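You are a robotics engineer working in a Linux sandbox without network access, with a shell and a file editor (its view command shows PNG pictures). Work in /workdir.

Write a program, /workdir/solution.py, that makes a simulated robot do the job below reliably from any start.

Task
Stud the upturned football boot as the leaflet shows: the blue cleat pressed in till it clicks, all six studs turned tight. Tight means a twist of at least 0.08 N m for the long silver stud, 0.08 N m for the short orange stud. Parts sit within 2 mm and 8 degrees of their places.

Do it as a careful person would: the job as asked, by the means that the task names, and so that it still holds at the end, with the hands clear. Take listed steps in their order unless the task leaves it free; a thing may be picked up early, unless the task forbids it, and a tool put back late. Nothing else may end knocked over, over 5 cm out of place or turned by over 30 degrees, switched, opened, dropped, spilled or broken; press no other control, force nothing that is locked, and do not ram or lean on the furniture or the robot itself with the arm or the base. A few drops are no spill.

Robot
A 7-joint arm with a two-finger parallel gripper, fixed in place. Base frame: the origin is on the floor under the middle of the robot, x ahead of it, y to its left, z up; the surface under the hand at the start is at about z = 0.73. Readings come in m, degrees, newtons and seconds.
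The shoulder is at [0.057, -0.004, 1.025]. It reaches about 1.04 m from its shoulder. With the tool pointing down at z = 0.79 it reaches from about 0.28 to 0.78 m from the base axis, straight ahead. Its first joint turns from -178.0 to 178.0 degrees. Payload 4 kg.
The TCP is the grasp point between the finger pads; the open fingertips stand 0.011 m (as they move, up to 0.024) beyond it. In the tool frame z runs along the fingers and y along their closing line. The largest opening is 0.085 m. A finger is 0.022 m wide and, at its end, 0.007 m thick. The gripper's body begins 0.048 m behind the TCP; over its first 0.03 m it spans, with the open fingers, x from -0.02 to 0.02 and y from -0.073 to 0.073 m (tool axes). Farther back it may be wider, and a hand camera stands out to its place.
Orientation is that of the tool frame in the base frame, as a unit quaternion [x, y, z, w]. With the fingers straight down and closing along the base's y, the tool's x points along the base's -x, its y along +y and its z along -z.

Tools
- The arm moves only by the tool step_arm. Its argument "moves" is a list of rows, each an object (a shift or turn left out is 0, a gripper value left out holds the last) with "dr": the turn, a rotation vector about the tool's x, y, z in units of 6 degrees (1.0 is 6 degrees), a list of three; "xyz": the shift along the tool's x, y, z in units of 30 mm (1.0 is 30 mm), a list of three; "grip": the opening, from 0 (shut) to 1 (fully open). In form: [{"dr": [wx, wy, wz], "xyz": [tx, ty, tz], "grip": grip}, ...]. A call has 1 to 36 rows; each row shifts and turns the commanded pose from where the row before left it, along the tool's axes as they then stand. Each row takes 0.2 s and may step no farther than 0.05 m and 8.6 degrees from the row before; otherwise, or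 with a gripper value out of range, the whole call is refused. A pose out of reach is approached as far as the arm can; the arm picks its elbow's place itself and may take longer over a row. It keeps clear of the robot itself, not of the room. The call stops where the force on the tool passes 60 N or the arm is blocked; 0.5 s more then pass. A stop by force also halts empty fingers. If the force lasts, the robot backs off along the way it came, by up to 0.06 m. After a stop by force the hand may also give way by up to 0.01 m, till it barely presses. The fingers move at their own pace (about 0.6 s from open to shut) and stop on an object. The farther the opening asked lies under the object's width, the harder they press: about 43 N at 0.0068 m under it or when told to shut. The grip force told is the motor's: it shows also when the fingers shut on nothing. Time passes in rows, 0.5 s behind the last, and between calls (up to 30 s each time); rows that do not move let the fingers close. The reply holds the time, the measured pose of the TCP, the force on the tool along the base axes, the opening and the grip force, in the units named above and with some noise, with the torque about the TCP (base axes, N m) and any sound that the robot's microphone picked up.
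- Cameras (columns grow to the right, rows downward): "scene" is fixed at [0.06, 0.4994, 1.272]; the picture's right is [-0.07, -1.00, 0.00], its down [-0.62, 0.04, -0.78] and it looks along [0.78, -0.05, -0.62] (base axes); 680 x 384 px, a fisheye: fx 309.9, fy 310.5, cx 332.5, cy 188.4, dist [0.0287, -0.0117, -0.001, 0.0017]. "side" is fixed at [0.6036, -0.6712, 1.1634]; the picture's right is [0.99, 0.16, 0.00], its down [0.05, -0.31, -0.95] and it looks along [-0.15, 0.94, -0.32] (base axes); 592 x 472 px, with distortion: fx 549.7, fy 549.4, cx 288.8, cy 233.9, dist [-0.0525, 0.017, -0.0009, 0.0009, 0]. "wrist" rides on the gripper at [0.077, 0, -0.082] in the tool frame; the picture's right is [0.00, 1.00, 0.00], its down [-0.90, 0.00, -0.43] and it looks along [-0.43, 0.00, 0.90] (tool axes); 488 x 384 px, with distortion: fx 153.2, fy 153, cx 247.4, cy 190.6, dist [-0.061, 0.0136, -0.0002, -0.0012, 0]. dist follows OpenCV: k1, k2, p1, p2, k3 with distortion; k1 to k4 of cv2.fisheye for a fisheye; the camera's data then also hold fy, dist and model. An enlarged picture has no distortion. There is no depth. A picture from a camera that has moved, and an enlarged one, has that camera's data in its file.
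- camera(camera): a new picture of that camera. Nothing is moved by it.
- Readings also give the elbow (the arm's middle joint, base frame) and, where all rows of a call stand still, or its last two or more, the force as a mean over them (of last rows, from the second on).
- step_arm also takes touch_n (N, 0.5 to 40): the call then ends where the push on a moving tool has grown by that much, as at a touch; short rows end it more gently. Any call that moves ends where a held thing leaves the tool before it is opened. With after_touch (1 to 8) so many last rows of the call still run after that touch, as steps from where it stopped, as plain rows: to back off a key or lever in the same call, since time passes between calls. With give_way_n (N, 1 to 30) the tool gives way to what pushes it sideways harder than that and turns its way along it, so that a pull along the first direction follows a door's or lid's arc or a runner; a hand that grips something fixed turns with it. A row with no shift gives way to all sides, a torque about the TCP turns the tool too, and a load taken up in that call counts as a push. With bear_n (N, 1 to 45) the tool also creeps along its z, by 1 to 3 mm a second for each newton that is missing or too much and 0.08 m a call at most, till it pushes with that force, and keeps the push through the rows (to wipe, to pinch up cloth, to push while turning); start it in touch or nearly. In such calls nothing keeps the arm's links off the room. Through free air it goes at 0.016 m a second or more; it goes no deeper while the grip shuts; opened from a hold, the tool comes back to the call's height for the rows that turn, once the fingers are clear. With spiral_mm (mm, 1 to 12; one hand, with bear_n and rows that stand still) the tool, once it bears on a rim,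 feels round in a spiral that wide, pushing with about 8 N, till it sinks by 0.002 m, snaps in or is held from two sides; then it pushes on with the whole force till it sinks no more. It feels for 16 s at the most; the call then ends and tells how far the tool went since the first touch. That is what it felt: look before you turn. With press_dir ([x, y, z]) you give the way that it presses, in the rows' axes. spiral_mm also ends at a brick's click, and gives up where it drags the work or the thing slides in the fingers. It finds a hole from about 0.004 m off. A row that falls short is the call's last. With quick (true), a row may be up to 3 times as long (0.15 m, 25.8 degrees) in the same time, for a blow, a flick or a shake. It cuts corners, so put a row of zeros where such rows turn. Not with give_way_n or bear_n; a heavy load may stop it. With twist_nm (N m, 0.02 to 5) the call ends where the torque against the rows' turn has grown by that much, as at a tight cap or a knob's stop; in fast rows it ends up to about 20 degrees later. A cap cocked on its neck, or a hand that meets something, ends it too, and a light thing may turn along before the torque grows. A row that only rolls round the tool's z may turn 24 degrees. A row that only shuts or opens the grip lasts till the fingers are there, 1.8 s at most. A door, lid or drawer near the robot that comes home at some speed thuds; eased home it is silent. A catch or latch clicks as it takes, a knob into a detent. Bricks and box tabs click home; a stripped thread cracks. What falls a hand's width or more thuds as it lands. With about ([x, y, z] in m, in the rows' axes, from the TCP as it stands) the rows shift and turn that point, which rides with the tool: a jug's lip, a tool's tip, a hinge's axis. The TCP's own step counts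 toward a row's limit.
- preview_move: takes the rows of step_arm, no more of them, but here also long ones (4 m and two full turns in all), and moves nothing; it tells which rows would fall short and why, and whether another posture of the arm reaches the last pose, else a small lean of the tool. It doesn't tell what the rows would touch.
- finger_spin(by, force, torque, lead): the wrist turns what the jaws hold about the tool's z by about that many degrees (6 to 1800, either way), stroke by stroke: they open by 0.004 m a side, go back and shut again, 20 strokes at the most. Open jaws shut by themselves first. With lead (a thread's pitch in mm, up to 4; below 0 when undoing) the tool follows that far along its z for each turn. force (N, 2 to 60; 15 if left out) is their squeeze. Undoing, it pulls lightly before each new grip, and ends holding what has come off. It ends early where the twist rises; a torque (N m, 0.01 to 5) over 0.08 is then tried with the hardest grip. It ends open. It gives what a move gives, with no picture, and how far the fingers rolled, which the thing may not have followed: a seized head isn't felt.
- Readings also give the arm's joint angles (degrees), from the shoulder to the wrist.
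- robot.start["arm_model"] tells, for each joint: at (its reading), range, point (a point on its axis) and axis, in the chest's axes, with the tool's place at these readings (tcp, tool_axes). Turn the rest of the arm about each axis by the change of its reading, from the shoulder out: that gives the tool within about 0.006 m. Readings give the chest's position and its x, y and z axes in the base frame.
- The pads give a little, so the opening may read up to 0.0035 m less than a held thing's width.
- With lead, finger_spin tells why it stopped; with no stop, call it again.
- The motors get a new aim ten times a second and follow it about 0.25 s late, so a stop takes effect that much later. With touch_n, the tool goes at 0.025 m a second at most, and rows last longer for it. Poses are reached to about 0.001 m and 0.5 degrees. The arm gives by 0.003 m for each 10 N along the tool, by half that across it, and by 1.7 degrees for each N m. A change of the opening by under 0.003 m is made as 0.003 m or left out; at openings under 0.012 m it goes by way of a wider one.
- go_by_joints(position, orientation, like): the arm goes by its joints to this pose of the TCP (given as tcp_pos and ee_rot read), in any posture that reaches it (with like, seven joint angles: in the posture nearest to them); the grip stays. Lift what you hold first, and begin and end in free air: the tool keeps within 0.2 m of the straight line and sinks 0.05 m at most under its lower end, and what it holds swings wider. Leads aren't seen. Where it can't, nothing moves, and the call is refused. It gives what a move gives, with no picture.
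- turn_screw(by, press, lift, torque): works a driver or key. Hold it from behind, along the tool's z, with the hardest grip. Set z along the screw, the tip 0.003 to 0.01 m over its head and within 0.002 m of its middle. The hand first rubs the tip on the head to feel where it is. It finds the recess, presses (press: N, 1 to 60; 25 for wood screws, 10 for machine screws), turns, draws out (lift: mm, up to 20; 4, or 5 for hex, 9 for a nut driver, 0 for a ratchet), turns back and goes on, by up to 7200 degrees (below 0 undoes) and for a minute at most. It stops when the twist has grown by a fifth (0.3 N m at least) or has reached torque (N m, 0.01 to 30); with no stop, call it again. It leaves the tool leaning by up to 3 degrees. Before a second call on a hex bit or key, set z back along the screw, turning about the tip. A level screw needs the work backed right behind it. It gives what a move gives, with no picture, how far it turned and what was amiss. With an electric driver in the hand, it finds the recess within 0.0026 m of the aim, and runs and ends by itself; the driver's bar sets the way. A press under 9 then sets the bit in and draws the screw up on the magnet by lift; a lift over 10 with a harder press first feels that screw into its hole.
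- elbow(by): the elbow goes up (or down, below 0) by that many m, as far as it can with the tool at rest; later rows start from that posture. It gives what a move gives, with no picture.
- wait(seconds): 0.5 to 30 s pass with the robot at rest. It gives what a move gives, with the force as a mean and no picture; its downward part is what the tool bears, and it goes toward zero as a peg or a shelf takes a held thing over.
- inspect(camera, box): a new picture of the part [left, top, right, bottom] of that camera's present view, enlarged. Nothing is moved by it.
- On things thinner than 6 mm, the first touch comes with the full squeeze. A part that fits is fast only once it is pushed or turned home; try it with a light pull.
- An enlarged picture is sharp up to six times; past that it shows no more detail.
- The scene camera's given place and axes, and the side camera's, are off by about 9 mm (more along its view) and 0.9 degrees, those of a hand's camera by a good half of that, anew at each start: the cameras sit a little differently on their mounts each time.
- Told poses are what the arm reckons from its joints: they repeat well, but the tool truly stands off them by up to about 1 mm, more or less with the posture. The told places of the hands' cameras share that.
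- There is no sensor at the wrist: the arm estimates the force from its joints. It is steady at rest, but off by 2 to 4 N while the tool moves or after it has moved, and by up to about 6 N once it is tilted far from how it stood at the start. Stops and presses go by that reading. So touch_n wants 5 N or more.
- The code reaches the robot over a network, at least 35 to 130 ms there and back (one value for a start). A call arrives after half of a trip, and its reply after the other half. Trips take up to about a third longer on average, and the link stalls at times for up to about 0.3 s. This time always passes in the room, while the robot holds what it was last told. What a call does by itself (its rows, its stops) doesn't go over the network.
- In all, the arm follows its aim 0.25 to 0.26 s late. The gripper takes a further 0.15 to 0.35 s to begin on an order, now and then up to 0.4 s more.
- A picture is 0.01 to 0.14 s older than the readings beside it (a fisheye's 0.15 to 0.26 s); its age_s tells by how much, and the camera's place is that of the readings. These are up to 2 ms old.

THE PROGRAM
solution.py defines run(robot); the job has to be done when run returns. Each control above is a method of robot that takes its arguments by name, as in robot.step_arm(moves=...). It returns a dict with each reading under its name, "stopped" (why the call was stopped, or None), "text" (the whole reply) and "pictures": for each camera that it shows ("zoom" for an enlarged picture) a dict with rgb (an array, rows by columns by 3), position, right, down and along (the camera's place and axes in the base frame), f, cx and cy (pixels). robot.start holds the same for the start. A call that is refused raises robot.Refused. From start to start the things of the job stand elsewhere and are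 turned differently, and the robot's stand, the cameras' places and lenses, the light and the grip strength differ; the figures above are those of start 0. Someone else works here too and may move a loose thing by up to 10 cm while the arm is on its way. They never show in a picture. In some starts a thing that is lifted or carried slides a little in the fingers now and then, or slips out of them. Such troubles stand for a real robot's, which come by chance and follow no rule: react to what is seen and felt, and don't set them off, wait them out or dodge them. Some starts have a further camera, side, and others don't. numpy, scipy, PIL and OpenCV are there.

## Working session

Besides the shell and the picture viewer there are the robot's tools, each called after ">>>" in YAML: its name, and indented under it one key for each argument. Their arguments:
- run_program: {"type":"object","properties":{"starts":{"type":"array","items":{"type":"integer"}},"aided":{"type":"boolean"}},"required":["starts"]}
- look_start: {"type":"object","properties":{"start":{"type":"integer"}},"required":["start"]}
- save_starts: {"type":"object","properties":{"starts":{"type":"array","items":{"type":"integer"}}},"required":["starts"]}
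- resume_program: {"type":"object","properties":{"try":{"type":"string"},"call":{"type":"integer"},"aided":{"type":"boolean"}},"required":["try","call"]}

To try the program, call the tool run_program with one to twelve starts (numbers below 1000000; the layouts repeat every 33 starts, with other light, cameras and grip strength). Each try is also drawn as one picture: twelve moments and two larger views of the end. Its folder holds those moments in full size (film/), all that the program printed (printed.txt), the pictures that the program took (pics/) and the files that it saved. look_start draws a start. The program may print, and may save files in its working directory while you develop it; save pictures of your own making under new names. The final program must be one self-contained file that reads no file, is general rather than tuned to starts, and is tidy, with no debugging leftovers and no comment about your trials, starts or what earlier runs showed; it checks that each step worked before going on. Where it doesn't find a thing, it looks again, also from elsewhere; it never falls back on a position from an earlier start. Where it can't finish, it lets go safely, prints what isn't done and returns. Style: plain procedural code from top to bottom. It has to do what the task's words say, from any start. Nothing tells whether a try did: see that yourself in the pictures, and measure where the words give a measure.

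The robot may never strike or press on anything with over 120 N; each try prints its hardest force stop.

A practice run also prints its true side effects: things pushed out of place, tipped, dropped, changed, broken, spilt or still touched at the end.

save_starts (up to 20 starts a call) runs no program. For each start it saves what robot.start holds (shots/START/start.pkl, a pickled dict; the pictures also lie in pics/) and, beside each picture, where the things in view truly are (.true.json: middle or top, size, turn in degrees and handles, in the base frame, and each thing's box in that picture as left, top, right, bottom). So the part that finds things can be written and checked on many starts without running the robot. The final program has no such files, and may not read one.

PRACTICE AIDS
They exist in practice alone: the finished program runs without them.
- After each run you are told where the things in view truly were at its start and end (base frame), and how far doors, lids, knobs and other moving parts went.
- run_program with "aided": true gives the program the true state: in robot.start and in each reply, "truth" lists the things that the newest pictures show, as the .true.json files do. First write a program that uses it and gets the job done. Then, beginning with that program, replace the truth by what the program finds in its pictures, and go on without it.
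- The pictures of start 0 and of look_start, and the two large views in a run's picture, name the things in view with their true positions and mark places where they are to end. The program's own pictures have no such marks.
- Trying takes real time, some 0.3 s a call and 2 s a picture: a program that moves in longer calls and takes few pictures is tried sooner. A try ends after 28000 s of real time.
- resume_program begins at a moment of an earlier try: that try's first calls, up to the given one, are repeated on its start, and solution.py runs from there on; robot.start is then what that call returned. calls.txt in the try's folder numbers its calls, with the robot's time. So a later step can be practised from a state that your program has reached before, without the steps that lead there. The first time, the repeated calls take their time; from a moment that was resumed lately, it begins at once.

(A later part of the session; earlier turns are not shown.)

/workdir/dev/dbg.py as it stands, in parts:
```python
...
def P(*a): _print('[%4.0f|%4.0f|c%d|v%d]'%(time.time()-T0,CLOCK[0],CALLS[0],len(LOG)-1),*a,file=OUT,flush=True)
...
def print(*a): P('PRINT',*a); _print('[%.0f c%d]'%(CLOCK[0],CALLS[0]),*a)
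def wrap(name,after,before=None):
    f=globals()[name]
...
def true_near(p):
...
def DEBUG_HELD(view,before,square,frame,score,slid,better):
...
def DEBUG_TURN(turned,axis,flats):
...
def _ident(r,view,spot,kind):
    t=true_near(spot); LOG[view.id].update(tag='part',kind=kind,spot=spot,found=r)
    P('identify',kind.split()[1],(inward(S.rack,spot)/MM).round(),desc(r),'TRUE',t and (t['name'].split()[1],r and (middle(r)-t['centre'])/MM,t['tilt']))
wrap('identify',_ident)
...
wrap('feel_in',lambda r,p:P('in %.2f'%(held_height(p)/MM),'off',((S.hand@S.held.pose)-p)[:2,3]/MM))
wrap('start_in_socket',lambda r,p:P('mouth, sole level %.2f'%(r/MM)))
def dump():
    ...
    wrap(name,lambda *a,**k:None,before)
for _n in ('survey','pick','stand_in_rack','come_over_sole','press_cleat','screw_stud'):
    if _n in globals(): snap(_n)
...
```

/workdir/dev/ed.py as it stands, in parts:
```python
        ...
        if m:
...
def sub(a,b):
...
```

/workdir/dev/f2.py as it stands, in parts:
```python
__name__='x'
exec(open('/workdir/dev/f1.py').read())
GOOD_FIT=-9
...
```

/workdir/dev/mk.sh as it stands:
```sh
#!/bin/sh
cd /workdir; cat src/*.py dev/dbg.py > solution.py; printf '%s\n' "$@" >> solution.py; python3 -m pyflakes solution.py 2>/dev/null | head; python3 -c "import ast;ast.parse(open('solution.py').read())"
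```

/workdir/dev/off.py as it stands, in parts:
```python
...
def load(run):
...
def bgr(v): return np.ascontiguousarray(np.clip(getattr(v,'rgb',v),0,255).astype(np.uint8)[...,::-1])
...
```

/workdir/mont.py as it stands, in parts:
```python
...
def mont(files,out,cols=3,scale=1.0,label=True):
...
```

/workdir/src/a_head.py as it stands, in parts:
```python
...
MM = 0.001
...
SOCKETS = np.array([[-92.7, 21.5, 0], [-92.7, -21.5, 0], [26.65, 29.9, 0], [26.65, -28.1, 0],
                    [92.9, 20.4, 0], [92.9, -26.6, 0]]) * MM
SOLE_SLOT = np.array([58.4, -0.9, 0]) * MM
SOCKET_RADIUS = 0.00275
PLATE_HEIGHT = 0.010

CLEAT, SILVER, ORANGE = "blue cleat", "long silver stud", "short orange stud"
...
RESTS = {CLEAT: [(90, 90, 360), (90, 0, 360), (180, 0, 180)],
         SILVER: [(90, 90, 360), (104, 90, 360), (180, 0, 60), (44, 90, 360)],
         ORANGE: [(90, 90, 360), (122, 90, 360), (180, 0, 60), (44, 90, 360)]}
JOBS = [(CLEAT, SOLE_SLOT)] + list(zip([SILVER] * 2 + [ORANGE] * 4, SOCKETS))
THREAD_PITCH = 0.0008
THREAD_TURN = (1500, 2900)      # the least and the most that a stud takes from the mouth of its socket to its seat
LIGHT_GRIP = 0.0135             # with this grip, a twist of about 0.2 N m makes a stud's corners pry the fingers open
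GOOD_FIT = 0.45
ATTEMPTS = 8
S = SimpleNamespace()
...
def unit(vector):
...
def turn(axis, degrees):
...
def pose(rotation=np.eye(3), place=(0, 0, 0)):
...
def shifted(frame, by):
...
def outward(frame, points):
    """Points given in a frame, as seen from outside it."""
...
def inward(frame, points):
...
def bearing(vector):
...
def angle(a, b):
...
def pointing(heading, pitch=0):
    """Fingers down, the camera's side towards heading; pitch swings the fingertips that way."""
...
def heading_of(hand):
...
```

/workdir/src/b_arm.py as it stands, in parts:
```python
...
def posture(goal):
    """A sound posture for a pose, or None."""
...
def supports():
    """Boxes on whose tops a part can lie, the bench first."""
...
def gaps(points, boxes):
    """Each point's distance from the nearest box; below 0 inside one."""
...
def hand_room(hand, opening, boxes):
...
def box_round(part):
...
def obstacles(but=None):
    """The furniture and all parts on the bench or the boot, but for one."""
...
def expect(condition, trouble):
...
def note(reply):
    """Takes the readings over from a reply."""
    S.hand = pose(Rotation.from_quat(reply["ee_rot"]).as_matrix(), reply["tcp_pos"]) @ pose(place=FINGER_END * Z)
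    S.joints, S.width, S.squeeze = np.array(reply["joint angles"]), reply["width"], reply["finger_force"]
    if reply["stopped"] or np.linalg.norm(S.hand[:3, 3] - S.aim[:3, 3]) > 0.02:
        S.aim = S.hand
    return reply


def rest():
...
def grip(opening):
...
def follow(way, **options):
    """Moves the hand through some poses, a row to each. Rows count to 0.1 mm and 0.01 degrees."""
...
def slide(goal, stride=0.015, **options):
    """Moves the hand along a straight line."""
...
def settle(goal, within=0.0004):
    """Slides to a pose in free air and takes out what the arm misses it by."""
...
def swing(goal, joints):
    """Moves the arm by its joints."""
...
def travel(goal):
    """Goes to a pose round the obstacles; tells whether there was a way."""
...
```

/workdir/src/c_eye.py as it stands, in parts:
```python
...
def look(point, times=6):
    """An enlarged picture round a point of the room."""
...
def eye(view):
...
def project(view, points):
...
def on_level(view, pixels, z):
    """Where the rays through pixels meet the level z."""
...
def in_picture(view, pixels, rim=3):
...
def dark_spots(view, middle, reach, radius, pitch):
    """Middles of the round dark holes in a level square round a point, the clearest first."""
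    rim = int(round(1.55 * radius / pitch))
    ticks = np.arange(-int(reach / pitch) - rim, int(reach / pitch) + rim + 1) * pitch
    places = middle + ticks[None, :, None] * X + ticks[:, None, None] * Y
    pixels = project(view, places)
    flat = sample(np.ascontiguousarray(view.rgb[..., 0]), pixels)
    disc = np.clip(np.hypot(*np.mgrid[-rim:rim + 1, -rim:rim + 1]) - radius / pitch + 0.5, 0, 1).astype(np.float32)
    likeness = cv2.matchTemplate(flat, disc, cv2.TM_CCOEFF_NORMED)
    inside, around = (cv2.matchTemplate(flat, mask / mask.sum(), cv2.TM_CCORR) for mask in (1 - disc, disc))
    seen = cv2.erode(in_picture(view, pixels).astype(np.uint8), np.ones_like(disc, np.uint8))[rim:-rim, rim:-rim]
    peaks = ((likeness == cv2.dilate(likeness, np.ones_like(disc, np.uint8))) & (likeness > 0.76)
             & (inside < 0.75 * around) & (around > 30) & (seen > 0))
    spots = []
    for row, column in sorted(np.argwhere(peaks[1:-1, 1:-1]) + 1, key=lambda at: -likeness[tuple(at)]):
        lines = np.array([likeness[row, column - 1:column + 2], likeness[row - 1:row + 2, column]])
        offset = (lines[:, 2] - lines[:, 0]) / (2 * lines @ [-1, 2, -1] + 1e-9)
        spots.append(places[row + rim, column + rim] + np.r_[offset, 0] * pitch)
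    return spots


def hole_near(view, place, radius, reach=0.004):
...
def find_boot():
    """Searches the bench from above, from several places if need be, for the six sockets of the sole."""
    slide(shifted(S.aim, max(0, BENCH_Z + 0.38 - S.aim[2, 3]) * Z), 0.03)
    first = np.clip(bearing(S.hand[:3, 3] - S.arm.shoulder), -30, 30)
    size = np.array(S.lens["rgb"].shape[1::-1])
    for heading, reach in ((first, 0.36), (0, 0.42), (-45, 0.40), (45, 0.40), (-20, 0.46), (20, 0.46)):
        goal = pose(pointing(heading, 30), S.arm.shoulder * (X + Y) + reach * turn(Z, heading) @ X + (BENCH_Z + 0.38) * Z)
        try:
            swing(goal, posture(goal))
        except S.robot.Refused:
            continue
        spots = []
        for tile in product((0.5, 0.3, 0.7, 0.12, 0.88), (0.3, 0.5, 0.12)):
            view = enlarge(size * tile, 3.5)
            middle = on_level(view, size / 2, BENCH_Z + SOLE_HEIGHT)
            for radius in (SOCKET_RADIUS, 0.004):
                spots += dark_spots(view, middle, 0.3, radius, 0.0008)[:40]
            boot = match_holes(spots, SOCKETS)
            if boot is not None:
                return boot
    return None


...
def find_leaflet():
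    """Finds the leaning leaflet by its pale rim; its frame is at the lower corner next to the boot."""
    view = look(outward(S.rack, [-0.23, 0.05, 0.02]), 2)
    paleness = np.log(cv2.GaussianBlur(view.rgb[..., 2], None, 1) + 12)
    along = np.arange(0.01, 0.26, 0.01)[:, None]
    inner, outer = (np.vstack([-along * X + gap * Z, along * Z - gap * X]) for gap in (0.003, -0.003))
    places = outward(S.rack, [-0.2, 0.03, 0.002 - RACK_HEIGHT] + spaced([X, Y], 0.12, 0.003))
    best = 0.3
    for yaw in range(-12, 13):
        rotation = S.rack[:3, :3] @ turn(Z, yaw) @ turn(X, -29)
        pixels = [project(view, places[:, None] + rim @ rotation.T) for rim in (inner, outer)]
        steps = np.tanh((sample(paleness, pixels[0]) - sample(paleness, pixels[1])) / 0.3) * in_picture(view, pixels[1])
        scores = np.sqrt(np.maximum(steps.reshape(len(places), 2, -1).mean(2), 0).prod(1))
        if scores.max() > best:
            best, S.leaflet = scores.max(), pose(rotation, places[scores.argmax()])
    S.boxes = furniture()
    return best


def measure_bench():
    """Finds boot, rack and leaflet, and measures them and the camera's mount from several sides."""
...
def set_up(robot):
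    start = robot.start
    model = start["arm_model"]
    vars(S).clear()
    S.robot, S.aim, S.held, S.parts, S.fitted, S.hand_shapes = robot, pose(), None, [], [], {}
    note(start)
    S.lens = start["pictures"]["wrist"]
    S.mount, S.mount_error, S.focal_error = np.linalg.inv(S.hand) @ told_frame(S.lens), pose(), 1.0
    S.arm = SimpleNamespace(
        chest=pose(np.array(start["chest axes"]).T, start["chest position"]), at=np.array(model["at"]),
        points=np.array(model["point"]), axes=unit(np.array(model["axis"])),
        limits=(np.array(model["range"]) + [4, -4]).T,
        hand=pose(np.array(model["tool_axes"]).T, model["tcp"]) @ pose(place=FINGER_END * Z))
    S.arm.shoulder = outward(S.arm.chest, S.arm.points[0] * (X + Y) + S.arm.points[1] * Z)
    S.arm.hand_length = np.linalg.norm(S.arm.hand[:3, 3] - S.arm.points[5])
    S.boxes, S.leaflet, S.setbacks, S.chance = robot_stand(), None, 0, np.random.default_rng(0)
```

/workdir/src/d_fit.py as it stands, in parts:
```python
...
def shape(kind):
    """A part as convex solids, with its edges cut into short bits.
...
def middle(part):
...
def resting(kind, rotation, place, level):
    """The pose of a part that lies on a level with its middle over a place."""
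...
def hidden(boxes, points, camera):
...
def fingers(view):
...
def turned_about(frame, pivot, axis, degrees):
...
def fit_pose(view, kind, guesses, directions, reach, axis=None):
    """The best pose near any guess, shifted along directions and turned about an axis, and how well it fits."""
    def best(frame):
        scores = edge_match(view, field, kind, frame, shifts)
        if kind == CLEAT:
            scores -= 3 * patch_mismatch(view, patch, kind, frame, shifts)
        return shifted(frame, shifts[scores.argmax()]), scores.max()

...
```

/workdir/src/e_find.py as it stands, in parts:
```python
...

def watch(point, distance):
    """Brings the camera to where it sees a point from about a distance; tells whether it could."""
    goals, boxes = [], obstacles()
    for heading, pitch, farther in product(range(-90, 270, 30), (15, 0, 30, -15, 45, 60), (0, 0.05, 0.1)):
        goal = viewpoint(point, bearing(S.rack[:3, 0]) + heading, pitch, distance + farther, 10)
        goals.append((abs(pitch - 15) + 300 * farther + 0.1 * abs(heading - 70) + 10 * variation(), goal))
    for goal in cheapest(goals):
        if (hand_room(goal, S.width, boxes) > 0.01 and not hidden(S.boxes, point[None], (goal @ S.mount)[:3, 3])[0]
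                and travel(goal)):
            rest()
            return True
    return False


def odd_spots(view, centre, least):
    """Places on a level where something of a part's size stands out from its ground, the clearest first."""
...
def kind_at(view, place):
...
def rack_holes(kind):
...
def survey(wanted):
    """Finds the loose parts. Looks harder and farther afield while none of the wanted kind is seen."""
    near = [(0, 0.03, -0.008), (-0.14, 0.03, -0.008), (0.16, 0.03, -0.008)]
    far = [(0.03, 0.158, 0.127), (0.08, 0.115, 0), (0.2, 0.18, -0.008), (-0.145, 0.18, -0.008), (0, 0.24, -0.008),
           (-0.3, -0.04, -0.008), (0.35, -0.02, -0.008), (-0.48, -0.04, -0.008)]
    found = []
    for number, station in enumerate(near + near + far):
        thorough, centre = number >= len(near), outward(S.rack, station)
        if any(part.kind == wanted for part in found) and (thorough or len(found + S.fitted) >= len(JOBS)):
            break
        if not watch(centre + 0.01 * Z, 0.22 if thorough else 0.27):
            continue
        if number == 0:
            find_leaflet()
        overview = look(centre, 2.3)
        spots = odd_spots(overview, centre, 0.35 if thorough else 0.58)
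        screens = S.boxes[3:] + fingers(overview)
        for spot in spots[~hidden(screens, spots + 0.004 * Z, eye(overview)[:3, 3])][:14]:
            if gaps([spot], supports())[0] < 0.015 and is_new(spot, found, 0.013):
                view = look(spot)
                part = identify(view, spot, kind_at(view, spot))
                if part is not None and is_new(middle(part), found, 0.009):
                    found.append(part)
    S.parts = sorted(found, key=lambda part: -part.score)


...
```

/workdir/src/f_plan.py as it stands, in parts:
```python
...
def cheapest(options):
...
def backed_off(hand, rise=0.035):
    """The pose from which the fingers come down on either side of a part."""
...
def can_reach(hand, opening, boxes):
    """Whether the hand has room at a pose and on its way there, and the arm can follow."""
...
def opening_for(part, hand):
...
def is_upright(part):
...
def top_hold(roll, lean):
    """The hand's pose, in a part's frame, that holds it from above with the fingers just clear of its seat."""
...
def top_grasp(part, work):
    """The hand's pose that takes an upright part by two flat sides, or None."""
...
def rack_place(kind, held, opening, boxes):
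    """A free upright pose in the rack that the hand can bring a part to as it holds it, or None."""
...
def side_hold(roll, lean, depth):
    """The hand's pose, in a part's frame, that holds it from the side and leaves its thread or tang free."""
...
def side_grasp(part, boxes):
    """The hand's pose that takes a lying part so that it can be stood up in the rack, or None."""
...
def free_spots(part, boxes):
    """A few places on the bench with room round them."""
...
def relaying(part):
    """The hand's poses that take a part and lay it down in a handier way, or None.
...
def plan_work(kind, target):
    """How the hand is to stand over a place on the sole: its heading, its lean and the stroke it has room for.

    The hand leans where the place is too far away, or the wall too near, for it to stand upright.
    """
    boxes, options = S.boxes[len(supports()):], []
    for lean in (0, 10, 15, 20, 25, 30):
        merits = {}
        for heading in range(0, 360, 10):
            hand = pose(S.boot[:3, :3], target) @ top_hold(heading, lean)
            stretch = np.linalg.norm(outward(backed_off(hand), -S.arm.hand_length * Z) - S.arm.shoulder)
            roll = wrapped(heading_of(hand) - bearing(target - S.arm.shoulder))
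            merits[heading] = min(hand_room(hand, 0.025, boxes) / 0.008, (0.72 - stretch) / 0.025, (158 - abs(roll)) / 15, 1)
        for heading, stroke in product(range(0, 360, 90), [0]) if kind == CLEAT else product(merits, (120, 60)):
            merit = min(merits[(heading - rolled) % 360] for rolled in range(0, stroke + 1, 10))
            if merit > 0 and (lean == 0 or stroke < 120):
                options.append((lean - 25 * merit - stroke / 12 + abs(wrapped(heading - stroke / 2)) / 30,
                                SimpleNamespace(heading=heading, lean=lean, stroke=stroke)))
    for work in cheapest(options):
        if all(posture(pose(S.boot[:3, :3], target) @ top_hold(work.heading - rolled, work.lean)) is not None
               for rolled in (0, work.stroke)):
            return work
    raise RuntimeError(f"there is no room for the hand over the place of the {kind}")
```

```bash
cd /workdir && cat > /tmp/e4.py <<'EOF'
import sys; sys.path.insert(0,'/workdir/dev')
from ed import *
sub("SOCKET_RADIUS = 0.00275\nPLATE_HEIGHT = 0.010\n","SOCKET_RADIUS = 0.0049          # with its brass rim\n")
sub("GOOD_FIT = 0.45","GOOD_FIT = 0.75")
sub("ascontiguousarray(view.rgb[..., 0])","ascontiguousarray(view.rgb[..., 2])")
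sub('''            for radius in (SOCKET_RADIUS, 0.004):
                spots += dark_spots(view, middle, 0.3, radius, 0.0008)[:40]
''','''            spots += dark_spots(view, middle, 0.3, SOCKET_RADIUS, 0.0008)[:40]
''')
sub("((first, 0.36), (0, 0.42)","((first, 0.39), (0, 0.42)")
sub('''        try:
            swing(goal, posture(goal))
        except S.robot.Refused:
            continue
''','''        if not travel(goal):
            continue
''')
sub("scores -= 3 * patch_mismatch","scores += 0.4 - 3 * patch_mismatch")
sub("    best = 0.3\n","    best = 0.5 if S.leaflet is None else 0.7\n")
sub('''    if reply["stopped"] or np''','''    heard = reply["text"].partition("heard:")[2].split("\\n")[0]
    S.clicked = S.clicked or "snap" in heard or "click" in heard
    if reply["stopped"] or np''')
sub('''    S.robot, S.aim, S.held, S.parts, S.fitted, S.hand_shapes = robot, pose(), None, [], [], {}
''','''    S.robot, S.aim, S.held, S.parts, S.fitted, S.hand_shapes, S.clicked = robot, pose(), None, [], [], {}, False
''')
put('identify','''
def fit_standing(view, kind, seats):
    """The best fit of a part that stands upright on one of some seats, which are poses."""
    guesses = [seat @ pose(turn(Z, yaw)) for seat in seats for yaw in range(0, 10 if kind == CLEAT else 60, 10)]
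    return fit_pose(view, kind, guesses, [X, Y], 0.0015, Z)


def identify(view, spot, kind):
    """The loose part of a kind that a picture shows in the direction of a spot, or None."""
    pixel, places = project(view, spot), []
    for frame, half in supports():
        level = frame[2, 3] + half[2]
        place = on_level(view, pixel, level + 0.008)
        if (np.abs(inward(frame, place)[:2]) < half[:2] + 0.003).all() and gaps([place], S.boxes)[0] > -0.004:
            places.append((place, level))
    fits = [fit_standing(view, kind, [pose(S.rack[:3, :3], hole)]) for hole in rack_holes(kind)
            if np.linalg.norm(on_level(view, pixel, hole[2] + 0.008)[:2] - hole[:2]) < 0.012]
    propped = [(tilt, roll, 360) for tilt in range(15, 180, 15) for roll in (90, 0)]
    for rests in [RESTS[kind]] + [propped] * (S.setbacks > 1 and kind_at(view, spot) == kind):
        guesses = [resting(kind, turn(Z, yaw) @ turn(Y, tilt) @ turn(Z, roll), place, level)
                   for place, level in places for tilt, roll, period in rests for yaw in range(0, period, 10)]
        if guesses:
            fits.append(fit_pose(view, kind, guesses, [X, Y], 0.008, Z))
        frame, score = max(fits, key=lambda fit: fit[1], default=(None, 0))
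        if score > GOOD_FIT:
            return SimpleNamespace(kind=kind, pose=frame, score=score)
    return None
''')
sub('''    S.parts = sorted(found, key=lambda part: -part.score)
''','''    S.parts = []
    for part in sorted(found, key=lambda part: -part.score):
        if [other.kind for other in S.parts + S.fitted].count(part.kind) < [kind for kind, _ in JOBS].count(part.kind):
            S.parts.append(part)
''')
EOF
python3 /tmp/e4.py
cat > src/g_do.py <<'EOF'


# ---------------------------------------------------------------- handling a part

def expect_held():
    expect(S.width > 0.007, f"the {S.held.kind} slipped out of the fingers")


def come_down(hand):
    """Brings the open fingers down on either side of a part."""
    settle(backed_off(hand, 0.02), 0.0007)
    slide(hand, 0.003, touch_n=15)
    expect(S.hand[2, 3] < hand[2, 3] + 0.0025, "the fingers met something on their way down")


def pick(part, hand):
    """Takes a part, after a last close look, and lifts it. Tells False if it lies otherwise than was thought."""
    grip(opening_for(part, hand))
    expect(travel(backed_off(hand)), f"there is no way to the {part.kind}")
    rest()
    view = look(middle(part))
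    seen = identify(view, middle(part), part.kind)
    expect(seen is not None, f"the {part.kind} is no longer where it was")
    frame, score = fit_pose(view, part.kind, [part.pose], [X, Y], 0.002, Z)
    if seen.score > score + 0.1:
        part.pose = seen.pose
        return False
    hand = frame @ np.linalg.inv(part.pose) @ hand
    come_down(hand)
    grip(0)
    expect(S.width > 0.007, f"the fingers missed the {part.kind}")
    S.parts = [other for other in S.parts if other is not part]
    S.held = SimpleNamespace(kind=part.kind, pose=np.linalg.inv(S.hand) @ frame)
    slide(backed_off(hand), 0.006)
    expect_held()
    return True


def measure_held():
    """Measures how the part sits between the fingers, where it may have shifted or swivelled."""
    kind, before = S.held.kind, S.held.pose
    rest()
    expect_held()
    sides = [before[:3, :3] @ turn(Z, roll) @ Y for roll in range(0, 360, 90 if kind == CLEAT else 30)]
    corners = shape(kind).corners @ before[:3, :3].T
    side = min(sides, key=lambda side: angle(side, Y) + 50 * abs(np.ptp(corners @ side) - S.width) / MM)
    waist = outward(before, 0.0045 * Z)
    guess = S.hand @ shifted(turned_about(before, waist, unit(np.cross(side, Y)), angle(side, Y)), -waist * Y)
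    waist, closing = outward(guess, 0.0045 * Z), S.hand[:3, 1]
    view = look(waist)
    directions = [unit(np.cross(closing, waist - eye(view)[:3, 3])), closing / 8]
    frame, score = fit_pose(view, kind, [guess], directions, 0.008)
    other, better = fit_pose(view, kind, [turned_about(guess, waist, closing, tilt) for tilt in range(-48, 49, 6)],
                             directions, 0.008, closing)
    swivel = angle(frame[:3, 2], other[:3, 2])
    DEBUG_HELD(view, before, np.linalg.inv(S.hand) @ guess, frame, score, other, better)
    if swivel > (8 if kind == CLEAT else 3.5) and better > score + 0.003 * swivel:
        frame, score = other, better
    expect(score > GOOD_FIT, f"the {kind} sits askew in the fingers")
    S.held.pose = np.linalg.inv(S.hand) @ frame
    S.held.pose[1, 3] = 0


def holding_at(place, height=0.0):
    """The hand's pose that has the held part by a height over a place."""
    return shifted(place, height * Z) @ np.linalg.inv(S.held.pose)


def held_height(place):
    return (S.hand @ S.held.pose)[2, 3] - place[2, 3]


def let_go():
    grip(S.width + 0.009)
    S.held = None
    slide(backed_off(S.hand), 0.005)


def find_again(part):
    """Looks how a part lies that the hand has just left."""
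    rest()
    seen = identify(look(middle(part)), middle(part), part.kind)
    expect(seen is not None, f"the {part.kind} did not stay where it was put")
    S.parts.insert(0, seen)


def lay_down(put):
    expect(travel(backed_off(put)), "there is no way to the free place")
    slide(backed_off(put, 0.007), 0.005, touch_n=15)
    slide(backed_off(put, -0.001), 0.001, touch_n=12)
    expect_held()
    part = SimpleNamespace(kind=S.held.kind, pose=S.hand @ S.held.pose)
    let_go()
    find_again(part)


def touch_down(place, reach):
    """Lowers the held part's end, which is reach below its seat, on a place; tells how high the seat stays."""
    settle(holding_at(place, reach + 0.0025))
    slide(shifted(S.aim, -0.0065 * Z), 0.001)
    expect_held()
    return held_height(place)


def feel_in(place):
    """Sets the held part's thread or tang well into a plain hole."""
    reach = -shape(S.held.kind).corners[:, 2].min()
    for _ in range(3):
        expect(hand_room(holding_at(place, 0.004), S.width, obstacles()) > -0.001,
               f"the {S.held.kind} has slid too far in the fingers")
        if touch_down(place, reach) < reach - 0.002:
            slide(holding_at(place, -0.0005), 0.001)
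        if held_height(place) > reach - 0.003:
            note(S.robot.step_arm(moves=[{}] * 3, bear_n=8, spiral_mm=4, press_dir=(-S.hand[2, :3]).tolist()))
            S.aim = S.hand
        if held_height(place) < reach - 0.003:
            return
        slide(shifted(S.aim, 0.02 * Z), 0.004)
        measure_held()
    raise RuntimeError(f"the {S.held.kind} did not go into its hole")


def stand_in_rack():
    measure_held()
    place = rack_place(S.held.kind, S.held.pose, S.width + 0.005, obstacles())
    expect(place is not None, f"the {S.held.kind} cannot be stood up as it sits in the fingers")
    expect(travel(holding_at(place, 0.026)), "there is no way to the rack")
    measure_held()
    feel_in(place)
    part = SimpleNamespace(kind=S.held.kind, pose=place)
    let_go()
    find_again(part)


def next_move(parts, work):
    """The part to take next, the hand's pose for that, and the one to lay it down with if it is only to be moved."""
    for part in sorted(parts, key=lambda part: not is_upright(part)):
        hand = top_grasp(part, work) if is_upright(part) else side_grasp(part, obstacles(part))
        if hand is not None:
            return part, hand, None
    kind, held = parts[0].kind, np.linalg.inv(side_hold(90, 90, 4))
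    others = cheapest([(np.linalg.norm(middle(part) - middle(parts[0])), part) for part in S.parts if part.kind != kind])
    in_the_way = [part for part in others if rack_place(kind, held, 0.028, S.boxes + [box_round(part)]) is None]
    for part in in_the_way + parts + others:
        move = relaying(part)
        if move is not None:
            return (part, *move)
    raise RuntimeError(f"the hand cannot get at a {kind}")


def fetch(kind, work):
    """Gets a part of a kind into the fingers, upright and from above."""
    for _ in range(8):
        parts = [part for part in S.parts if part.kind == kind]
        expect(parts, f"no loose {kind} was found")
        part, hand, put = next_move(parts, work)
        if not pick(part, hand):
            continue
        if put is not None:
            lay_down(put)
        elif is_upright(part):
            return
        else:
            stand_in_rack()
    raise RuntimeError(f"no {kind} could be stood up")


# ---------------------------------------------------------------- fitting

def withdrawn(hand, rise):
    return hand @ pose(place=rise / hand[2, 2] * Z)


def come_over_sole(work):
    """Carries the held part over its place on the sole, and measures part and place again from there."""
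    def upright():
        yaw = work.heading - heading_of(np.linalg.inv(S.held.pose))
        return pose(S.boot[:3, :3] @ turn(Z, 180 * round(yaw / 180) if kind == CLEAT else yaw), work.seat)

    kind = S.held.kind
    expect(travel(withdrawn(holding_at(upright()), 0.028)), "there is no way to the boot")
    measure_held()
    expect(hand_room(holding_at(upright(), 0.004), S.width, obstacles()) > 0, f"the {kind} has slid too far in the fingers")
    view = look(work.seat, 3 if kind == CLEAT else 6)
    sockets = outward(S.boot, SOCKETS[2:]) if kind == CLEAT else [work.seat]
    seen = [(hole_near(view, socket, SOCKET_RADIUS), socket) for socket in sockets]
    misses = [hole - socket for hole, socket in seen if hole is not None]
    P("sole misses", (np.reshape(misses, (-1, 3))[:, :2] / MM).round(2).tolist())
    return shifted(upright(), np.median(misses, axis=0)) if misses else upright()


def find_mouth(place):
    """Sets the held stud's thread into a socket's mouth, where it stands lower than on the sole beside it."""
    reach = 0.006
    inwards = unit((S.boot[:3, 3] - place[:3, 3]) @ S.boot[:3, 1] * S.boot[:3, 1])
    level = touch_down(shifted(place, 0.009 * inwards), reach) - reach
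    for radius, count in ((0, 1), (0.0012, 6), (0.0024, 12)):
        for step in range(count):
            slide(shifted(S.aim, 0.0065 * Z))
            if touch_down(shifted(place, radius * turn(Z, 360 * step / count) @ X + level * Z), reach) < reach - 0.0006:
                return
    raise RuntimeError(f"the {S.held.kind} did not find its socket")


def roll(axis, hold, first, last):
    """Turns the hand, whose pose is given from a point, about the upright through that point."""
    angles = np.linspace(first, last, int(np.ceil(abs(last - first) / (20 if hold[2, 2] < -0.999 else 7))) + 1)[1:]
    reply = follow([pose(turn(Z, degrees), axis) @ hold for degrees in angles], quick=True)
    expect(not reply["stopped"], f"the hand was stopped while turning: {reply['stopped']}")


def set_in(work):
    """Sets the held part into its place on the sole, starts a stud's thread, and lets go."""
    place = come_over_sole(work)
    S.clicked = False
    if S.held.kind == CLEAT:
        feel_in(place)
        work.seat = place[:3, 3]
    else:
        find_mouth(place)
        work.seat = np.r_[(S.hand @ S.held.pose)[:2, 3], place[2, 3]]
        roll(work.seat - 0.003 * Z, shifted(S.hand, -work.seat), 0, -work.stroke)
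    work.turned = work.stroke
    let_go()


def standing_part(kind, work):
    """The part that is seen standing in its place on the sole, or None."""
    over = pose(S.boot[:3, :3], work.seat) @ top_hold(work.heading - work.stroke / 2, work.lean)
    expect(travel(withdrawn(over, 0.035)), "there is no way to the boot")
    rest()
    spot = work.seat + 0.008 * Z
    view = look(spot)
    frame, score = fit_standing(view, kind, [pose(S.boot[:3, :3], work.seat + high * Z) for high in (0, 0.0025, 0.005)])
    P("standing %.2f" % score, (frame[:3, 3] - work.seat) / MM, round(bearing(frame[:3, 0]) % 60), true_near(spot))
    if score < GOOD_FIT + 0.15:
        fallen = identify(view, spot, kind)
        if fallen is not None and fallen.score > score:
            return None
    is_there = score > GOOD_FIT or kind == kind_at(view, spot) == CLEAT
    return SimpleNamespace(kind=kind, pose=pose(frame[:3, :3], work.seat)) if is_there else None


def press_cleat(work):
    """Presses the cleat, which stands in its slot, with the shut fingers till it clicks."""
    cleat = standing_part(CLEAT, work)
    expect(cleat is not None, "the cleat did not stay in its slot")
    grip(0)
    home = pose(S.boot[:3, :3] @ pointing(work.heading, work.lean), work.seat + 0.012 * Z)
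    home = home @ pose(place=0.011 * (work.lean > 0) * X)
    settle(shifted(home, 0.011 * Z))
    slide(home, 0.002)
    for _ in range(18):
        reply = slide(shifted(S.aim, -0.0025 * Z), 0.001)
        P("press", reply["wrist_force"], (S.hand - home)[:3, 3] / MM)
        if S.clicked or reply["stopped"] or reply["wrist_force"][2] > 50:
            break
    proud = S.hand[2, 3] - home[2, 3]
    slide(shifted(home, 0.025 * Z), 0.005)
    expect(proud < (0.002 if S.clicked else 0.0005), "the cleat did not click in")
    return cleat


def centred(axis):
    """A point of a gripped stud's axis, corrected by where the stud holds the hand."""
    closing = unit(S.hand[:3, 1] * (X + Y))
    return axis + closing * (closing @ (S.hand[:3, 3] - axis))


def run_down(stud, work):
    """Turns a stud, stroke by stroke, till its corners pry the fingers open; tells how far it went."""
    def hold():
        return shifted(top_hold(heading, work.lean), max(0, 0.003 - THREAD_PITCH * work.turned / 360) * Z)

    heading, before = bearing(S.boot[:3, 0]) + work.heading, work.turned
    first = -((heading - bearing(stud.pose[:3, 0]) + 10) % 60) + 10
    grip(0.025)
    come_down(pose(turn(Z, first), work.seat) @ hold())
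    while work.turned < THREAD_TURN[1]:
        if np.linalg.norm((S.hand - S.aim)[:2, 3]) > 0.0007:
            settle(S.aim)
        expect(grip(LIGHT_GRIP)["width"] > 0.015, f"the fingers lost the {stud.kind}")
        work.seat = centred(work.seat)
        angles = np.linspace(first, -work.stroke, int(np.ceil((first + work.stroke) / 20)) + 1)
        for start, end in zip(angles, angles[1:]):
            roll(work.seat - (0.002 if work.turned < 480 else 0.0004) * Z, hold(), start, end)
            work.turned += start - end
            DEBUG_TURN(work.turned, work.seat, 0.016)
            if S.width > 0.017:
                let_go()
                return work.turned - before
        work.seat, first = centred(work.seat), 0
        grip(0.025)
        roll(work.seat, hold(), -work.stroke, 0)
    grip(0)
    S.held = SimpleNamespace(kind=stud.kind, pose=np.linalg.inv(S.hand) @ shifted(stud.pose, 0.005 * Z))
    raise RuntimeError(f"the thread of the {stud.kind} did not take")


def screw_stud(kind, work):
    """Turns a stud that stands in its socket till it is tight, and then tries it with a fresh grip."""
    for _ in range(4):
        stud = standing_part(kind, work)
        expect(stud is not None, f"the {kind} did not stay in its socket")
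        if run_down(stud, work) <= 40:
            expect(work.turned > THREAD_TURN[0], f"the {kind} jams above its seat")
            return stud
    raise RuntimeError(f"the {kind} does not stay tight")


# ---------------------------------------------------------------- the job

def recover():
    """Gets the hand clear after a setback, and lays down what it still holds."""
    rest()
    if S.held is None or S.width < 0.007:
        S.held = None
        grip(min(S.width + 0.008, 0.026))
    boxes = obstacles()
    ways = [backed_off(S.hand, 0.03), shifted(S.hand, 0.03 * Z), shifted(S.hand, -0.03 * S.hand[:3, 2])]
    slide(max(ways, key=lambda way: hand_room(way, S.width, boxes)), 0.006)
    if S.held is not None:
        part = SimpleNamespace(kind=S.held.kind, pose=S.hand @ S.held.pose)
        for spot, heading in product(free_spots(part, boxes), (-70, -100, -45, 0, 45)):
            put = pose(S.rack[:3, :3] @ pointing(heading), spot - 0.005 * Z)
            if can_reach(put, 0.035, boxes) and travel(backed_off(put)):
                slide(put, 0.0015, touch_n=12)
                let_go()
                break
    S.held = None
    grip(0.026)


def fit_part(kind, target):
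    """Fits one part to its place on the boot, over again after setbacks; tells whether that was done."""
    work = plan_work(kind, outward(S.boot, target))
    for S.setbacks in range(ATTEMPTS):
        try:
            if S.setbacks:
                recover()
            if work.turned is None or standing_part(kind, work) is None:
                work.turned, work.seat = None, outward(S.boot, target)
                survey(kind)
                fetch(kind, work)
                set_in(work)
            S.fitted.append(press_cleat(work) if kind == CLEAT else screw_stud(kind, work))
            return True
        except (RuntimeError, S.robot.Refused) as trouble:
            print(f"Setback: {trouble}.")
    return False


def run(robot):
    set_up(robot)
    try:
        measure_bench()
        if not all(fit_part(kind, target) for kind, target in JOBS):
            recover()
        watch(outward(S.rack, [0, 0.07, 0.05]), 0.36)
    except (RuntimeError, robot.Refused) as trouble:
        print(f"Stopped: {trouble}.")
    left = [kind for kind, _ in JOBS[len(S.fitted):]]
    print(f"Not done, still to be fitted: {', '.join(left)}." if left else "The cleat is in and all six studs are tight.")
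EOF
python3 - <<'EOF'
import sys; sys.path.insert(0,'/workdir/dev')
from ed import *
sub("SimpleNamespace(heading=heading, lean=lean, stroke=stroke)","SimpleNamespace(heading=heading, lean=lean, stroke=stroke, seat=target, turned=None)")
s=open('/workdir/dev/dbg.py').read()
s=s.replace("wrap('start_in_socket',lambda r,p:P('mouth, sole level %.2f'%(r/MM)))","wrap('run_down',lambda r,s,w:P('ran',round(r),'total',round(w.turned)))")
s=s.replace("'come_over_sole','press","'fit_part','set_in','press")
open('/workdir/dev/dbg.py','w').write(s)
EOF
dev/mk.sh "ATTEMPTS=5"
cat > /tmp/t.py <<'EOF'
exec(open('/workdir/dev/off.py').read())
V=load('015_start1'); c=np.array([0.281, 0.218, 0.738]); ims=[]
for i,v in enumerate(V):
    if abs(v.f/S.lens['f']-2.3)<.6 and i>23 and in_picture(v,project(v,c)):
        sp=odd_spots(v,c+.01*X,.2); d=np.linalg.norm(sp-c,axis=1); k=d.argmin()
        print(i,project(v,c).round(),k,round(d[k]/MM),[ (np.linalg.norm(odd_spots(v,c+.01*X,t)-c,axis=1)<.008).any() for t in (.4,.5,.58)],hidden(fingers(v),c[None],eye(v)[:3,3]))
        im=bgr(v); cv2.circle(im,tuple(project(v,c).astype(int)),22,(0,255,0),1); ims.append(im)
mont(ims[:6],'v/a.png',3,.8)
EOF
OMP_NUM_THREADS=1 python3 /tmp/t.py
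```

```text
31 [190. 315.] 2 1 [np.True_, np.True_, np.True_] [False]
41 [318. 247.] 2 2 [np.True_, np.True_, np.True_] [False]
49 [189. 314.] 0 4 [np.True_, np.True_, np.True_] [ True]
66 [329. 205.] 27 8 [np.False_, np.False_, np.False_] [ True]
74 [190. 315.] 0 3 [np.True_, np.True_, np.True_] [ True]
94 [318. 246.] 3 2 [np.True_, np.True_, np.True_] [False]
100 [190. 315.] 0 11 [np.False_, np.False_, np.False_] [ True]
```

View /workdir/v/a.png

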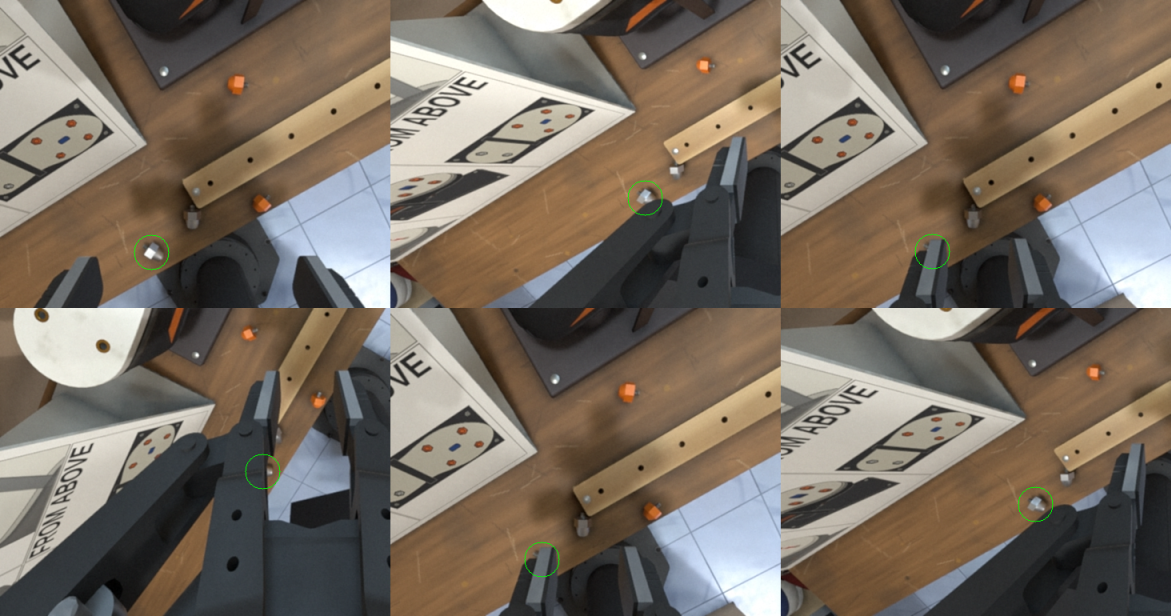

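```bash
cd /workdir && python3 - <<'EOF'
import sys; sys.path.insert(0,'/workdir/dev')
from ed import *
sub('''def watch(point, distance):
    """Brings the camera to where it sees a point from about a distance; tells whether it could."""''','''def watch(point, distance, liked=80):
    """Brings the camera to where it sees a point, at about a distance and a heading; tells whether it could."""''')
sub("distance + farther, 10)","distance + farther, 20)")
sub("0.1 * abs(heading - 70)","0.1 * abs(heading - liked)")
sub("watch(centre + 0.01 * Z, 0.22 if thorough else 0.27)","watch(centre + 0.01 * Z, *((0.22, 0) if thorough else (0.27, 80)))")
sub('''    P("sole misses"''','''    expect(misses or kind == CLEAT, "the socket is not seen to be free")
    P("sole misses"''')
EOF
dev/mk.sh "ATTEMPTS=5"
```

```text
(no output)
```

>>> run_program:
  starts: [0,1,3,4,6,7]
  aided: true

```text
start 0: the program crashed; ended at 1 s after 1 calls; force stops 0; side effects: none; picture: runs/018_start0/film.png
truly, at the start (base frame, m): blue centre cleat middle [0.533, 0.033, 0.736], turned 62.0 degrees; long silver stud middle [0.364, 0.071, 0.738], turned -160.0 degrees; long silver stud middle [0.605, -0.027, 0.738], turned -90.0 degrees; short orange stud middle [0.4, 0.115, 0.738], turned 12.0 degrees; short orange stud middle [0.668, -0.071, 0.738], turned 13.0 degrees; short orange stud middle [0.575, 0.019, 0.74], turned -156.0 degrees; short orange stud middle [0.512, 0.072, 0.738], turned 119.0 degrees; boot leaflet middle [0.334, 0.368, 0.863], turned -45.0 degrees
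truly, at the end (base frame, m): blue centre cleat middle [0.533, 0.033, 0.736], turned 62.0 degrees; long silver stud middle [0.364, 0.071, 0.738], turned -160.0 degrees; long silver stud middle [0.605, -0.027, 0.738], turned -90.0 degrees; short orange stud middle [0.4, 0.115, 0.738], turned 12.0 degrees; short orange stud middle [0.668, -0.071, 0.738], turned 13.0 degrees; short orange stud middle [0.575, 0.019, 0.74], turned -156.0 degrees; short orange stud middle [0.512, 0.072, 0.738], turned 119.0 degrees
end t=1 real=2 calls=1 views=0 fitted=0
Traceback (most recent call last):
  File "solution.py", line 1455, in run
    try: _run(Counted(robot))
         ~~~~^^^^^^^^^^^^^^^^
  File "solution.py", line 1382, in run
    measure_bench()
    ~~~~~~~~~~~~~^^
  File "solution.py", line 1401, in g
    r=f(*a,**k); after(r,*a,**k); return r
  File "solution.py", line 543, in measure_bench
    S.boot = find_boot()
             ~~~~~~~~~^^
  File "solution.py", line 478, in find_boot
    if not travel(goal):
           ~~~~~~^^^^^^
  File "solution.py", line 1401, in g
    r=f(*a,**k); after(r,*a,**k); return r
  File "solution.py", line 363, in travel
    way = route(goal)
  File "solution.py", line 341, in route
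    - max(0, inward(S.rack, end[:3, 3])[1] - front) * S.rack[:3, 1]) for end in (S.aim, goal)]
                    ^^^^^^
AttributeError: 'types.SimpleNamespace' object has no attribute 'rack'

start 1: the program crashed; ended at 1 s after 1 calls; force stops 0; side effects: none; picture: runs/018_start1/film.png
truly, at the start (base frame, m): blue centre cleat middle [0.664, -0.043, 0.736], turned -74.0 degrees; long silver stud middle [0.281, 0.218, 0.738], turned -111.0 degrees; long silver stud middle [0.33, 0.185, 0.738], turned -166.0 degrees; short orange stud middle [0.471, 0.175, 0.738], turned 99.0 degrees; short orange stud middle [0.601, -0.073, 0.738], turned -20.0 degrees; short orange stud middle [0.364, 0.117, 0.738], turned 151.0 degrees; short orange stud middle [0.599, 0.031, 0.738], turned -13.0 degrees; boot leaflet middle [0.309, 0.465, 0.863], turned -44.0 degrees
truly, at the end (base frame, m): blue centre cleat middle [0.664, -0.043, 0.736], turned -74.0 degrees; long silver stud middle [0.281, 0.218, 0.738], turned -111.0 degrees; long silver stud middle [0.33, 0.185, 0.738], turned -166.0 degrees; short orange stud middle [0.471, 0.175, 0.738], turned 99.0 degrees; short orange stud middle [0.601, -0.073, 0.738], turned -20.0 degrees; short orange stud middle [0.364, 0.117, 0.738], turned 151.0 degrees; short orange stud middle [0.599, 0.031, 0.738], turned -13.0 degrees; boot leaflet middle [0.309, 0.465, 0.863], turned -44.0 degrees
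end t=1 real=1 calls=1 views=0 fitted=0
Traceback (most recent call last):
  File "solution.py", line 1455, in run
    try: _run(Counted(robot))
         ~~~~^^^^^^^^^^^^^^^^
  File "solution.py", line 1382, in run
    measure_bench()
    ~~~~~~~~~~~~~^^
  File "solution.py", line 1401, in g
    r=f(*a,**k); after(r,*a,**k); return r
  File "solution.py", line 543, in measure_bench
    S.boot = find_boot()
             ~~~~~~~~~^^
  File "solution.py", line 478, in find_boot
    if not travel(goal):
           ~~~~~~^^^^^^
  File "solution.py", line 1401, in g
    r=f(*a,**k); after(r,*a,**k); return r
  File "solution.py", line 363, in travel
    way = route(goal)
  File "solution.py", line 341, in route
    - max(0, inward(S.rack, end[:3, 3])[1] - front) * S.rack[:3, 1]) for end in (S.aim, goal)]
                    ^^^^^^
AttributeError: 'types.SimpleNamespace' object has no attribute 'rack'

start 3: the program crashed; ended at 1 s after 1 calls; force stops 0; side effects: none; picture: runs/018_start3/film.png
truly, at the start (base frame, m): blue centre cleat middle [0.583, 0.012, 0.736], turned -64.0 degrees; long silver stud middle [0.545, 0.053, 0.738], turned -147.0 degrees; long silver stud middle [0.708, -0.058, 0.738], turned 70.0 degrees; short orange stud middle [0.379, 0.108, 0.738], turned 64.0 degrees; short orange stud middle [0.726, -0.089, 0.738], turned -19.0 degrees; short orange stud middle [0.514, -0.042, 0.738], turned -71.0 degrees; short orange stud middle [0.466, 0.025, 0.738], turned -57.0 degrees
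truly, at the end (base frame, m): blue centre cleat middle [0.583, 0.012, 0.736], turned -64.0 degrees; long silver stud middle [0.545, 0.053, 0.738], turned -147.0 degrees; long silver stud middle [0.708, -0.058, 0.738], turned 70.0 degrees; short orange stud middle [0.379, 0.108, 0.738], turned 64.0 degrees; short orange stud middle [0.726, -0.089, 0.738], turned -19.0 degrees; short orange stud middle [0.514, -0.042, 0.738], turned -71.0 degrees; short orange stud middle [0.466, 0.025, 0.738], turned -57.0 degrees
end t=1 real=1 calls=1 views=0 fitted=0
Traceback (most recent call last):
  File "solution.py", line 1455, in run
    try: _run(Counted(robot))
         ~~~~^^^^^^^^^^^^^^^^
  File "solution.py", line 1382, in run
    measure_bench()
    ~~~~~~~~~~~~~^^
  File "solution.py", line 1401, in g
    r=f(*a,**k); after(r,*a,**k); return r
  File "solution.py", line 543, in measure_bench
    S.boot = find_boot()
             ~~~~~~~~~^^
  File "solution.py", line 478, in find_boot
    if not travel(goal):
           ~~~~~~^^^^^^
  File "solution.py", line 1401, in g
    r=f(*a,**k); after(r,*a,**k); return r
  File "solution.py", line 363, in travel
    way = route(goal)
  File "solution.py", line 341, in route
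    - max(0, inward(S.rack, end[:3, 3])[1] - front) * S.rack[:3, 1]) for end in (S.aim, goal)]
                    ^^^^^^
AttributeError: 'types.SimpleNamespace' object has no attribute 'rack'

start 4: the program crashed; ended at 1 s after 1 calls; force stops 0; side effects: none; picture: runs/018_start4/film.png
truly, at the start (base frame, m): blue centre cleat middle [0.452, 0.029, 0.736], turned -115.0 degrees; long silver stud middle [0.543, 0.113, 0.738], turned -94.0 degrees; long silver stud middle [0.688, -0.085, 0.738], turned 124.0 degrees; short orange stud middle [0.401, 0.19, 0.738], turned -51.0 degrees; short orange stud middle [0.477, 0.137, 0.738], turned 169.0 degrees; short orange stud middle [0.583, 0.071, 0.738], turned 134.0 degrees; short orange stud middle [0.608, 0.004, 0.739], turned 74.0 degrees; boot leaflet middle [0.38, 0.384, 0.863], turned -45.0 degrees; yellow sneaker middle [0.078, 0.643, 1.038], turned -135.0 degrees
truly, at the end (base frame, m): blue centre cleat middle [0.452, 0.029, 0.736], turned -115.0 degrees; long silver stud middle [0.543, 0.113, 0.738], turned -94.0 degrees; long silver stud middle [0.688, -0.085, 0.738], turned 124.0 degrees; short orange stud middle [0.401, 0.19, 0.738], turned -51.0 degrees; short orange stud middle [0.477, 0.137, 0.738], turned 169.0 degrees; short orange stud middle [0.583, 0.071, 0.738], turned 134.0 degrees; short orange stud middle [0.608, 0.004, 0.739], turned 74.0 degrees; boot leaflet middle [0.38, 0.384, 0.863], turned -45.0 degrees; yellow sneaker middle [0.078, 0.643, 1.038], turned -135.0 degrees
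end t=1 real=1 calls=1 views=0 fitted=0
Traceback (most recent call last):
  File "solution.py", line 1455, in run
    try: _run(Counted(robot))
         ~~~~^^^^^^^^^^^^^^^^
  File "solution.py", line 1382, in run
    measure_bench()
    ~~~~~~~~~~~~~^^
  File "solution.py", line 1401, in g
    r=f(*a,**k); after(r,*a,**k); return r
  File "solution.py", line 543, in measure_bench
    S.boot = find_boot()
             ~~~~~~~~~^^
  File "solution.py", line 478, in find_boot
    if not travel(goal):
           ~~~~~~^^^^^^
  File "solution.py", line 1401, in g
    r=f(*a,**k); after(r,*a,**k); return r
  File "solution.py", line 363, in travel
    way = route(goal)
  File "solution.py", line 341, in route
    - max(0, inward(S.rack, end[:3, 3])[1] - front) * S.rack[:3, 1]) for end in (S.aim, goal)]
                    ^^^^^^
AttributeError: 'types.SimpleNamespace' object has no attribute 'rack'

start 6: the program crashed; ended at 1 s after 1 calls; force stops 0; side effects: none; picture: runs/018_start6/film.png
truly, at the start (base frame, m): blue centre cleat middle [0.546, 0.08, 0.736], turned 21.0 degrees; long silver stud middle [0.341, 0.167, 0.738], turned -36.0 degrees; long silver stud middle [0.638, -0.032, 0.738], turned 87.0 degrees; short orange stud middle [0.598, 0.046, 0.738], turned 7.0 degrees; short orange stud middle [0.659, -0.006, 0.738], turned 130.0 degrees; short orange stud middle [0.629, -0.114, 0.738], turned -125.0 degrees; short orange stud middle [0.4, 0.085, 0.738], turned -137.0 degrees; boot leaflet middle [0.347, 0.414, 0.863], turned -46.0 degrees; yellow sneaker middle [0.043, 0.678, 1.038], turned -135.0 degrees
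truly, at the end (base frame, m): blue centre cleat middle [0.546, 0.08, 0.736], turned 21.0 degrees; long silver stud middle [0.341, 0.167, 0.738], turned -36.0 degrees; long silver stud middle [0.638, -0.032, 0.738], turned 87.0 degrees; short orange stud middle [0.598, 0.046, 0.738], turned 7.0 degrees; short orange stud middle [0.659, -0.006, 0.738], turned 130.0 degrees; short orange stud middle [0.629, -0.114, 0.738], turned -125.0 degrees; short orange stud middle [0.4, 0.085, 0.738], turned -137.0 degrees; boot leaflet middle [0.347, 0.414, 0.863], turned -46.0 degrees; yellow sneaker middle [0.043, 0.678, 1.038], turned -135.0 degrees
end t=1 real=1 calls=1 views=0 fitted=0
Traceback (most recent call last):
  File "solution.py", line 1455, in run
    try: _run(Counted(robot))
         ~~~~^^^^^^^^^^^^^^^^
  File "solution.py", line 1382, in run
    measure_bench()
    ~~~~~~~~~~~~~^^
  File "solution.py", line 1401, in g
    r=f(*a,**k); after(r,*a,**k); return r
  File "solution.py", line 543, in measure_bench
    S.boot = find_boot()
             ~~~~~~~~~^^
  File "solution.py", line 478, in find_boot
    if not travel(goal):
           ~~~~~~^^^^^^
  File "solution.py", line 1401, in g
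    r=f(*a,**k); after(r,*a,**k); return r
  File "solution.py", line 363, in travel
    way = route(goal)
  File "solution.py", line 341, in route
    - max(0, inward(S.rack, end[:3, 3])[1] - front) * S.rack[:3, 1]) for end in (S.aim, goal)]
                    ^^^^^^
AttributeError: 'types.SimpleNamespace' object has no attribute 'rack'

start 7: the program crashed; ended at 1 s after 1 calls; force stops 0; side effects: none; picture: runs/018_start7/film.png
truly, at the start (base frame, m): blue centre cleat middle [0.73, -0.033, 0.736], turned 97.0 degrees; long silver stud middle [0.565, 0.164, 0.738], turned 23.0 degrees; long silver stud middle [0.461, 0.229, 0.738], turned -97.0 degrees; short orange stud middle [0.529, 0.14, 0.738], turned 120.0 degrees; short orange stud middle [0.652, 0.07, 0.738], turned 96.0 degrees; short orange stud middle [0.572, 0.086, 0.738], turned -64.0 degrees; short orange stud middle [0.375, 0.172, 0.738], turned -40.0 degrees
truly, at the end (base frame, m): blue centre cleat middle [0.73, -0.033, 0.736], turned 97.0 degrees; long silver stud middle [0.565, 0.164, 0.738], turned 23.0 degrees; long silver stud middle [0.461, 0.229, 0.738], turned -97.0 degrees; short orange stud middle [0.529, 0.14, 0.738], turned 120.0 degrees; short orange stud middle [0.652, 0.07, 0.738], turned 96.0 degrees; short orange stud middle [0.572, 0.086, 0.738], turned -64.0 degrees; short orange stud middle [0.375, 0.172, 0.738], turned -40.0 degrees
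end t=1 real=1 calls=1 views=0 fitted=0
Traceback (most recent call last):
  File "solution.py", line 1455, in run
    try: _run(Counted(robot))
         ~~~~^^^^^^^^^^^^^^^^
  File "solution.py", line 1382, in run
    measure_bench()
    ~~~~~~~~~~~~~^^
  File "solution.py", line 1401, in g
    r=f(*a,**k); after(r,*a,**k); return r
  File "solution.py", line 543, in measure_bench
    S.boot = find_boot()
             ~~~~~~~~~^^
  File "solution.py", line 478, in find_boot
    if not travel(goal):
           ~~~~~~^^^^^^
  File "solution.py", line 1401, in g
    r=f(*a,**k); after(r,*a,**k); return r
  File "solution.py", line 363, in travel
    way = route(goal)
  File "solution.py", line 341, in route
    - max(0, inward(S.rack, end[:3, 3])[1] - front) * S.rack[:3, 1]) for end in (S.aim, goal)]
                    ^^^^^^
AttributeError: 'types.SimpleNamespace' object has no attribute 'rack'
```

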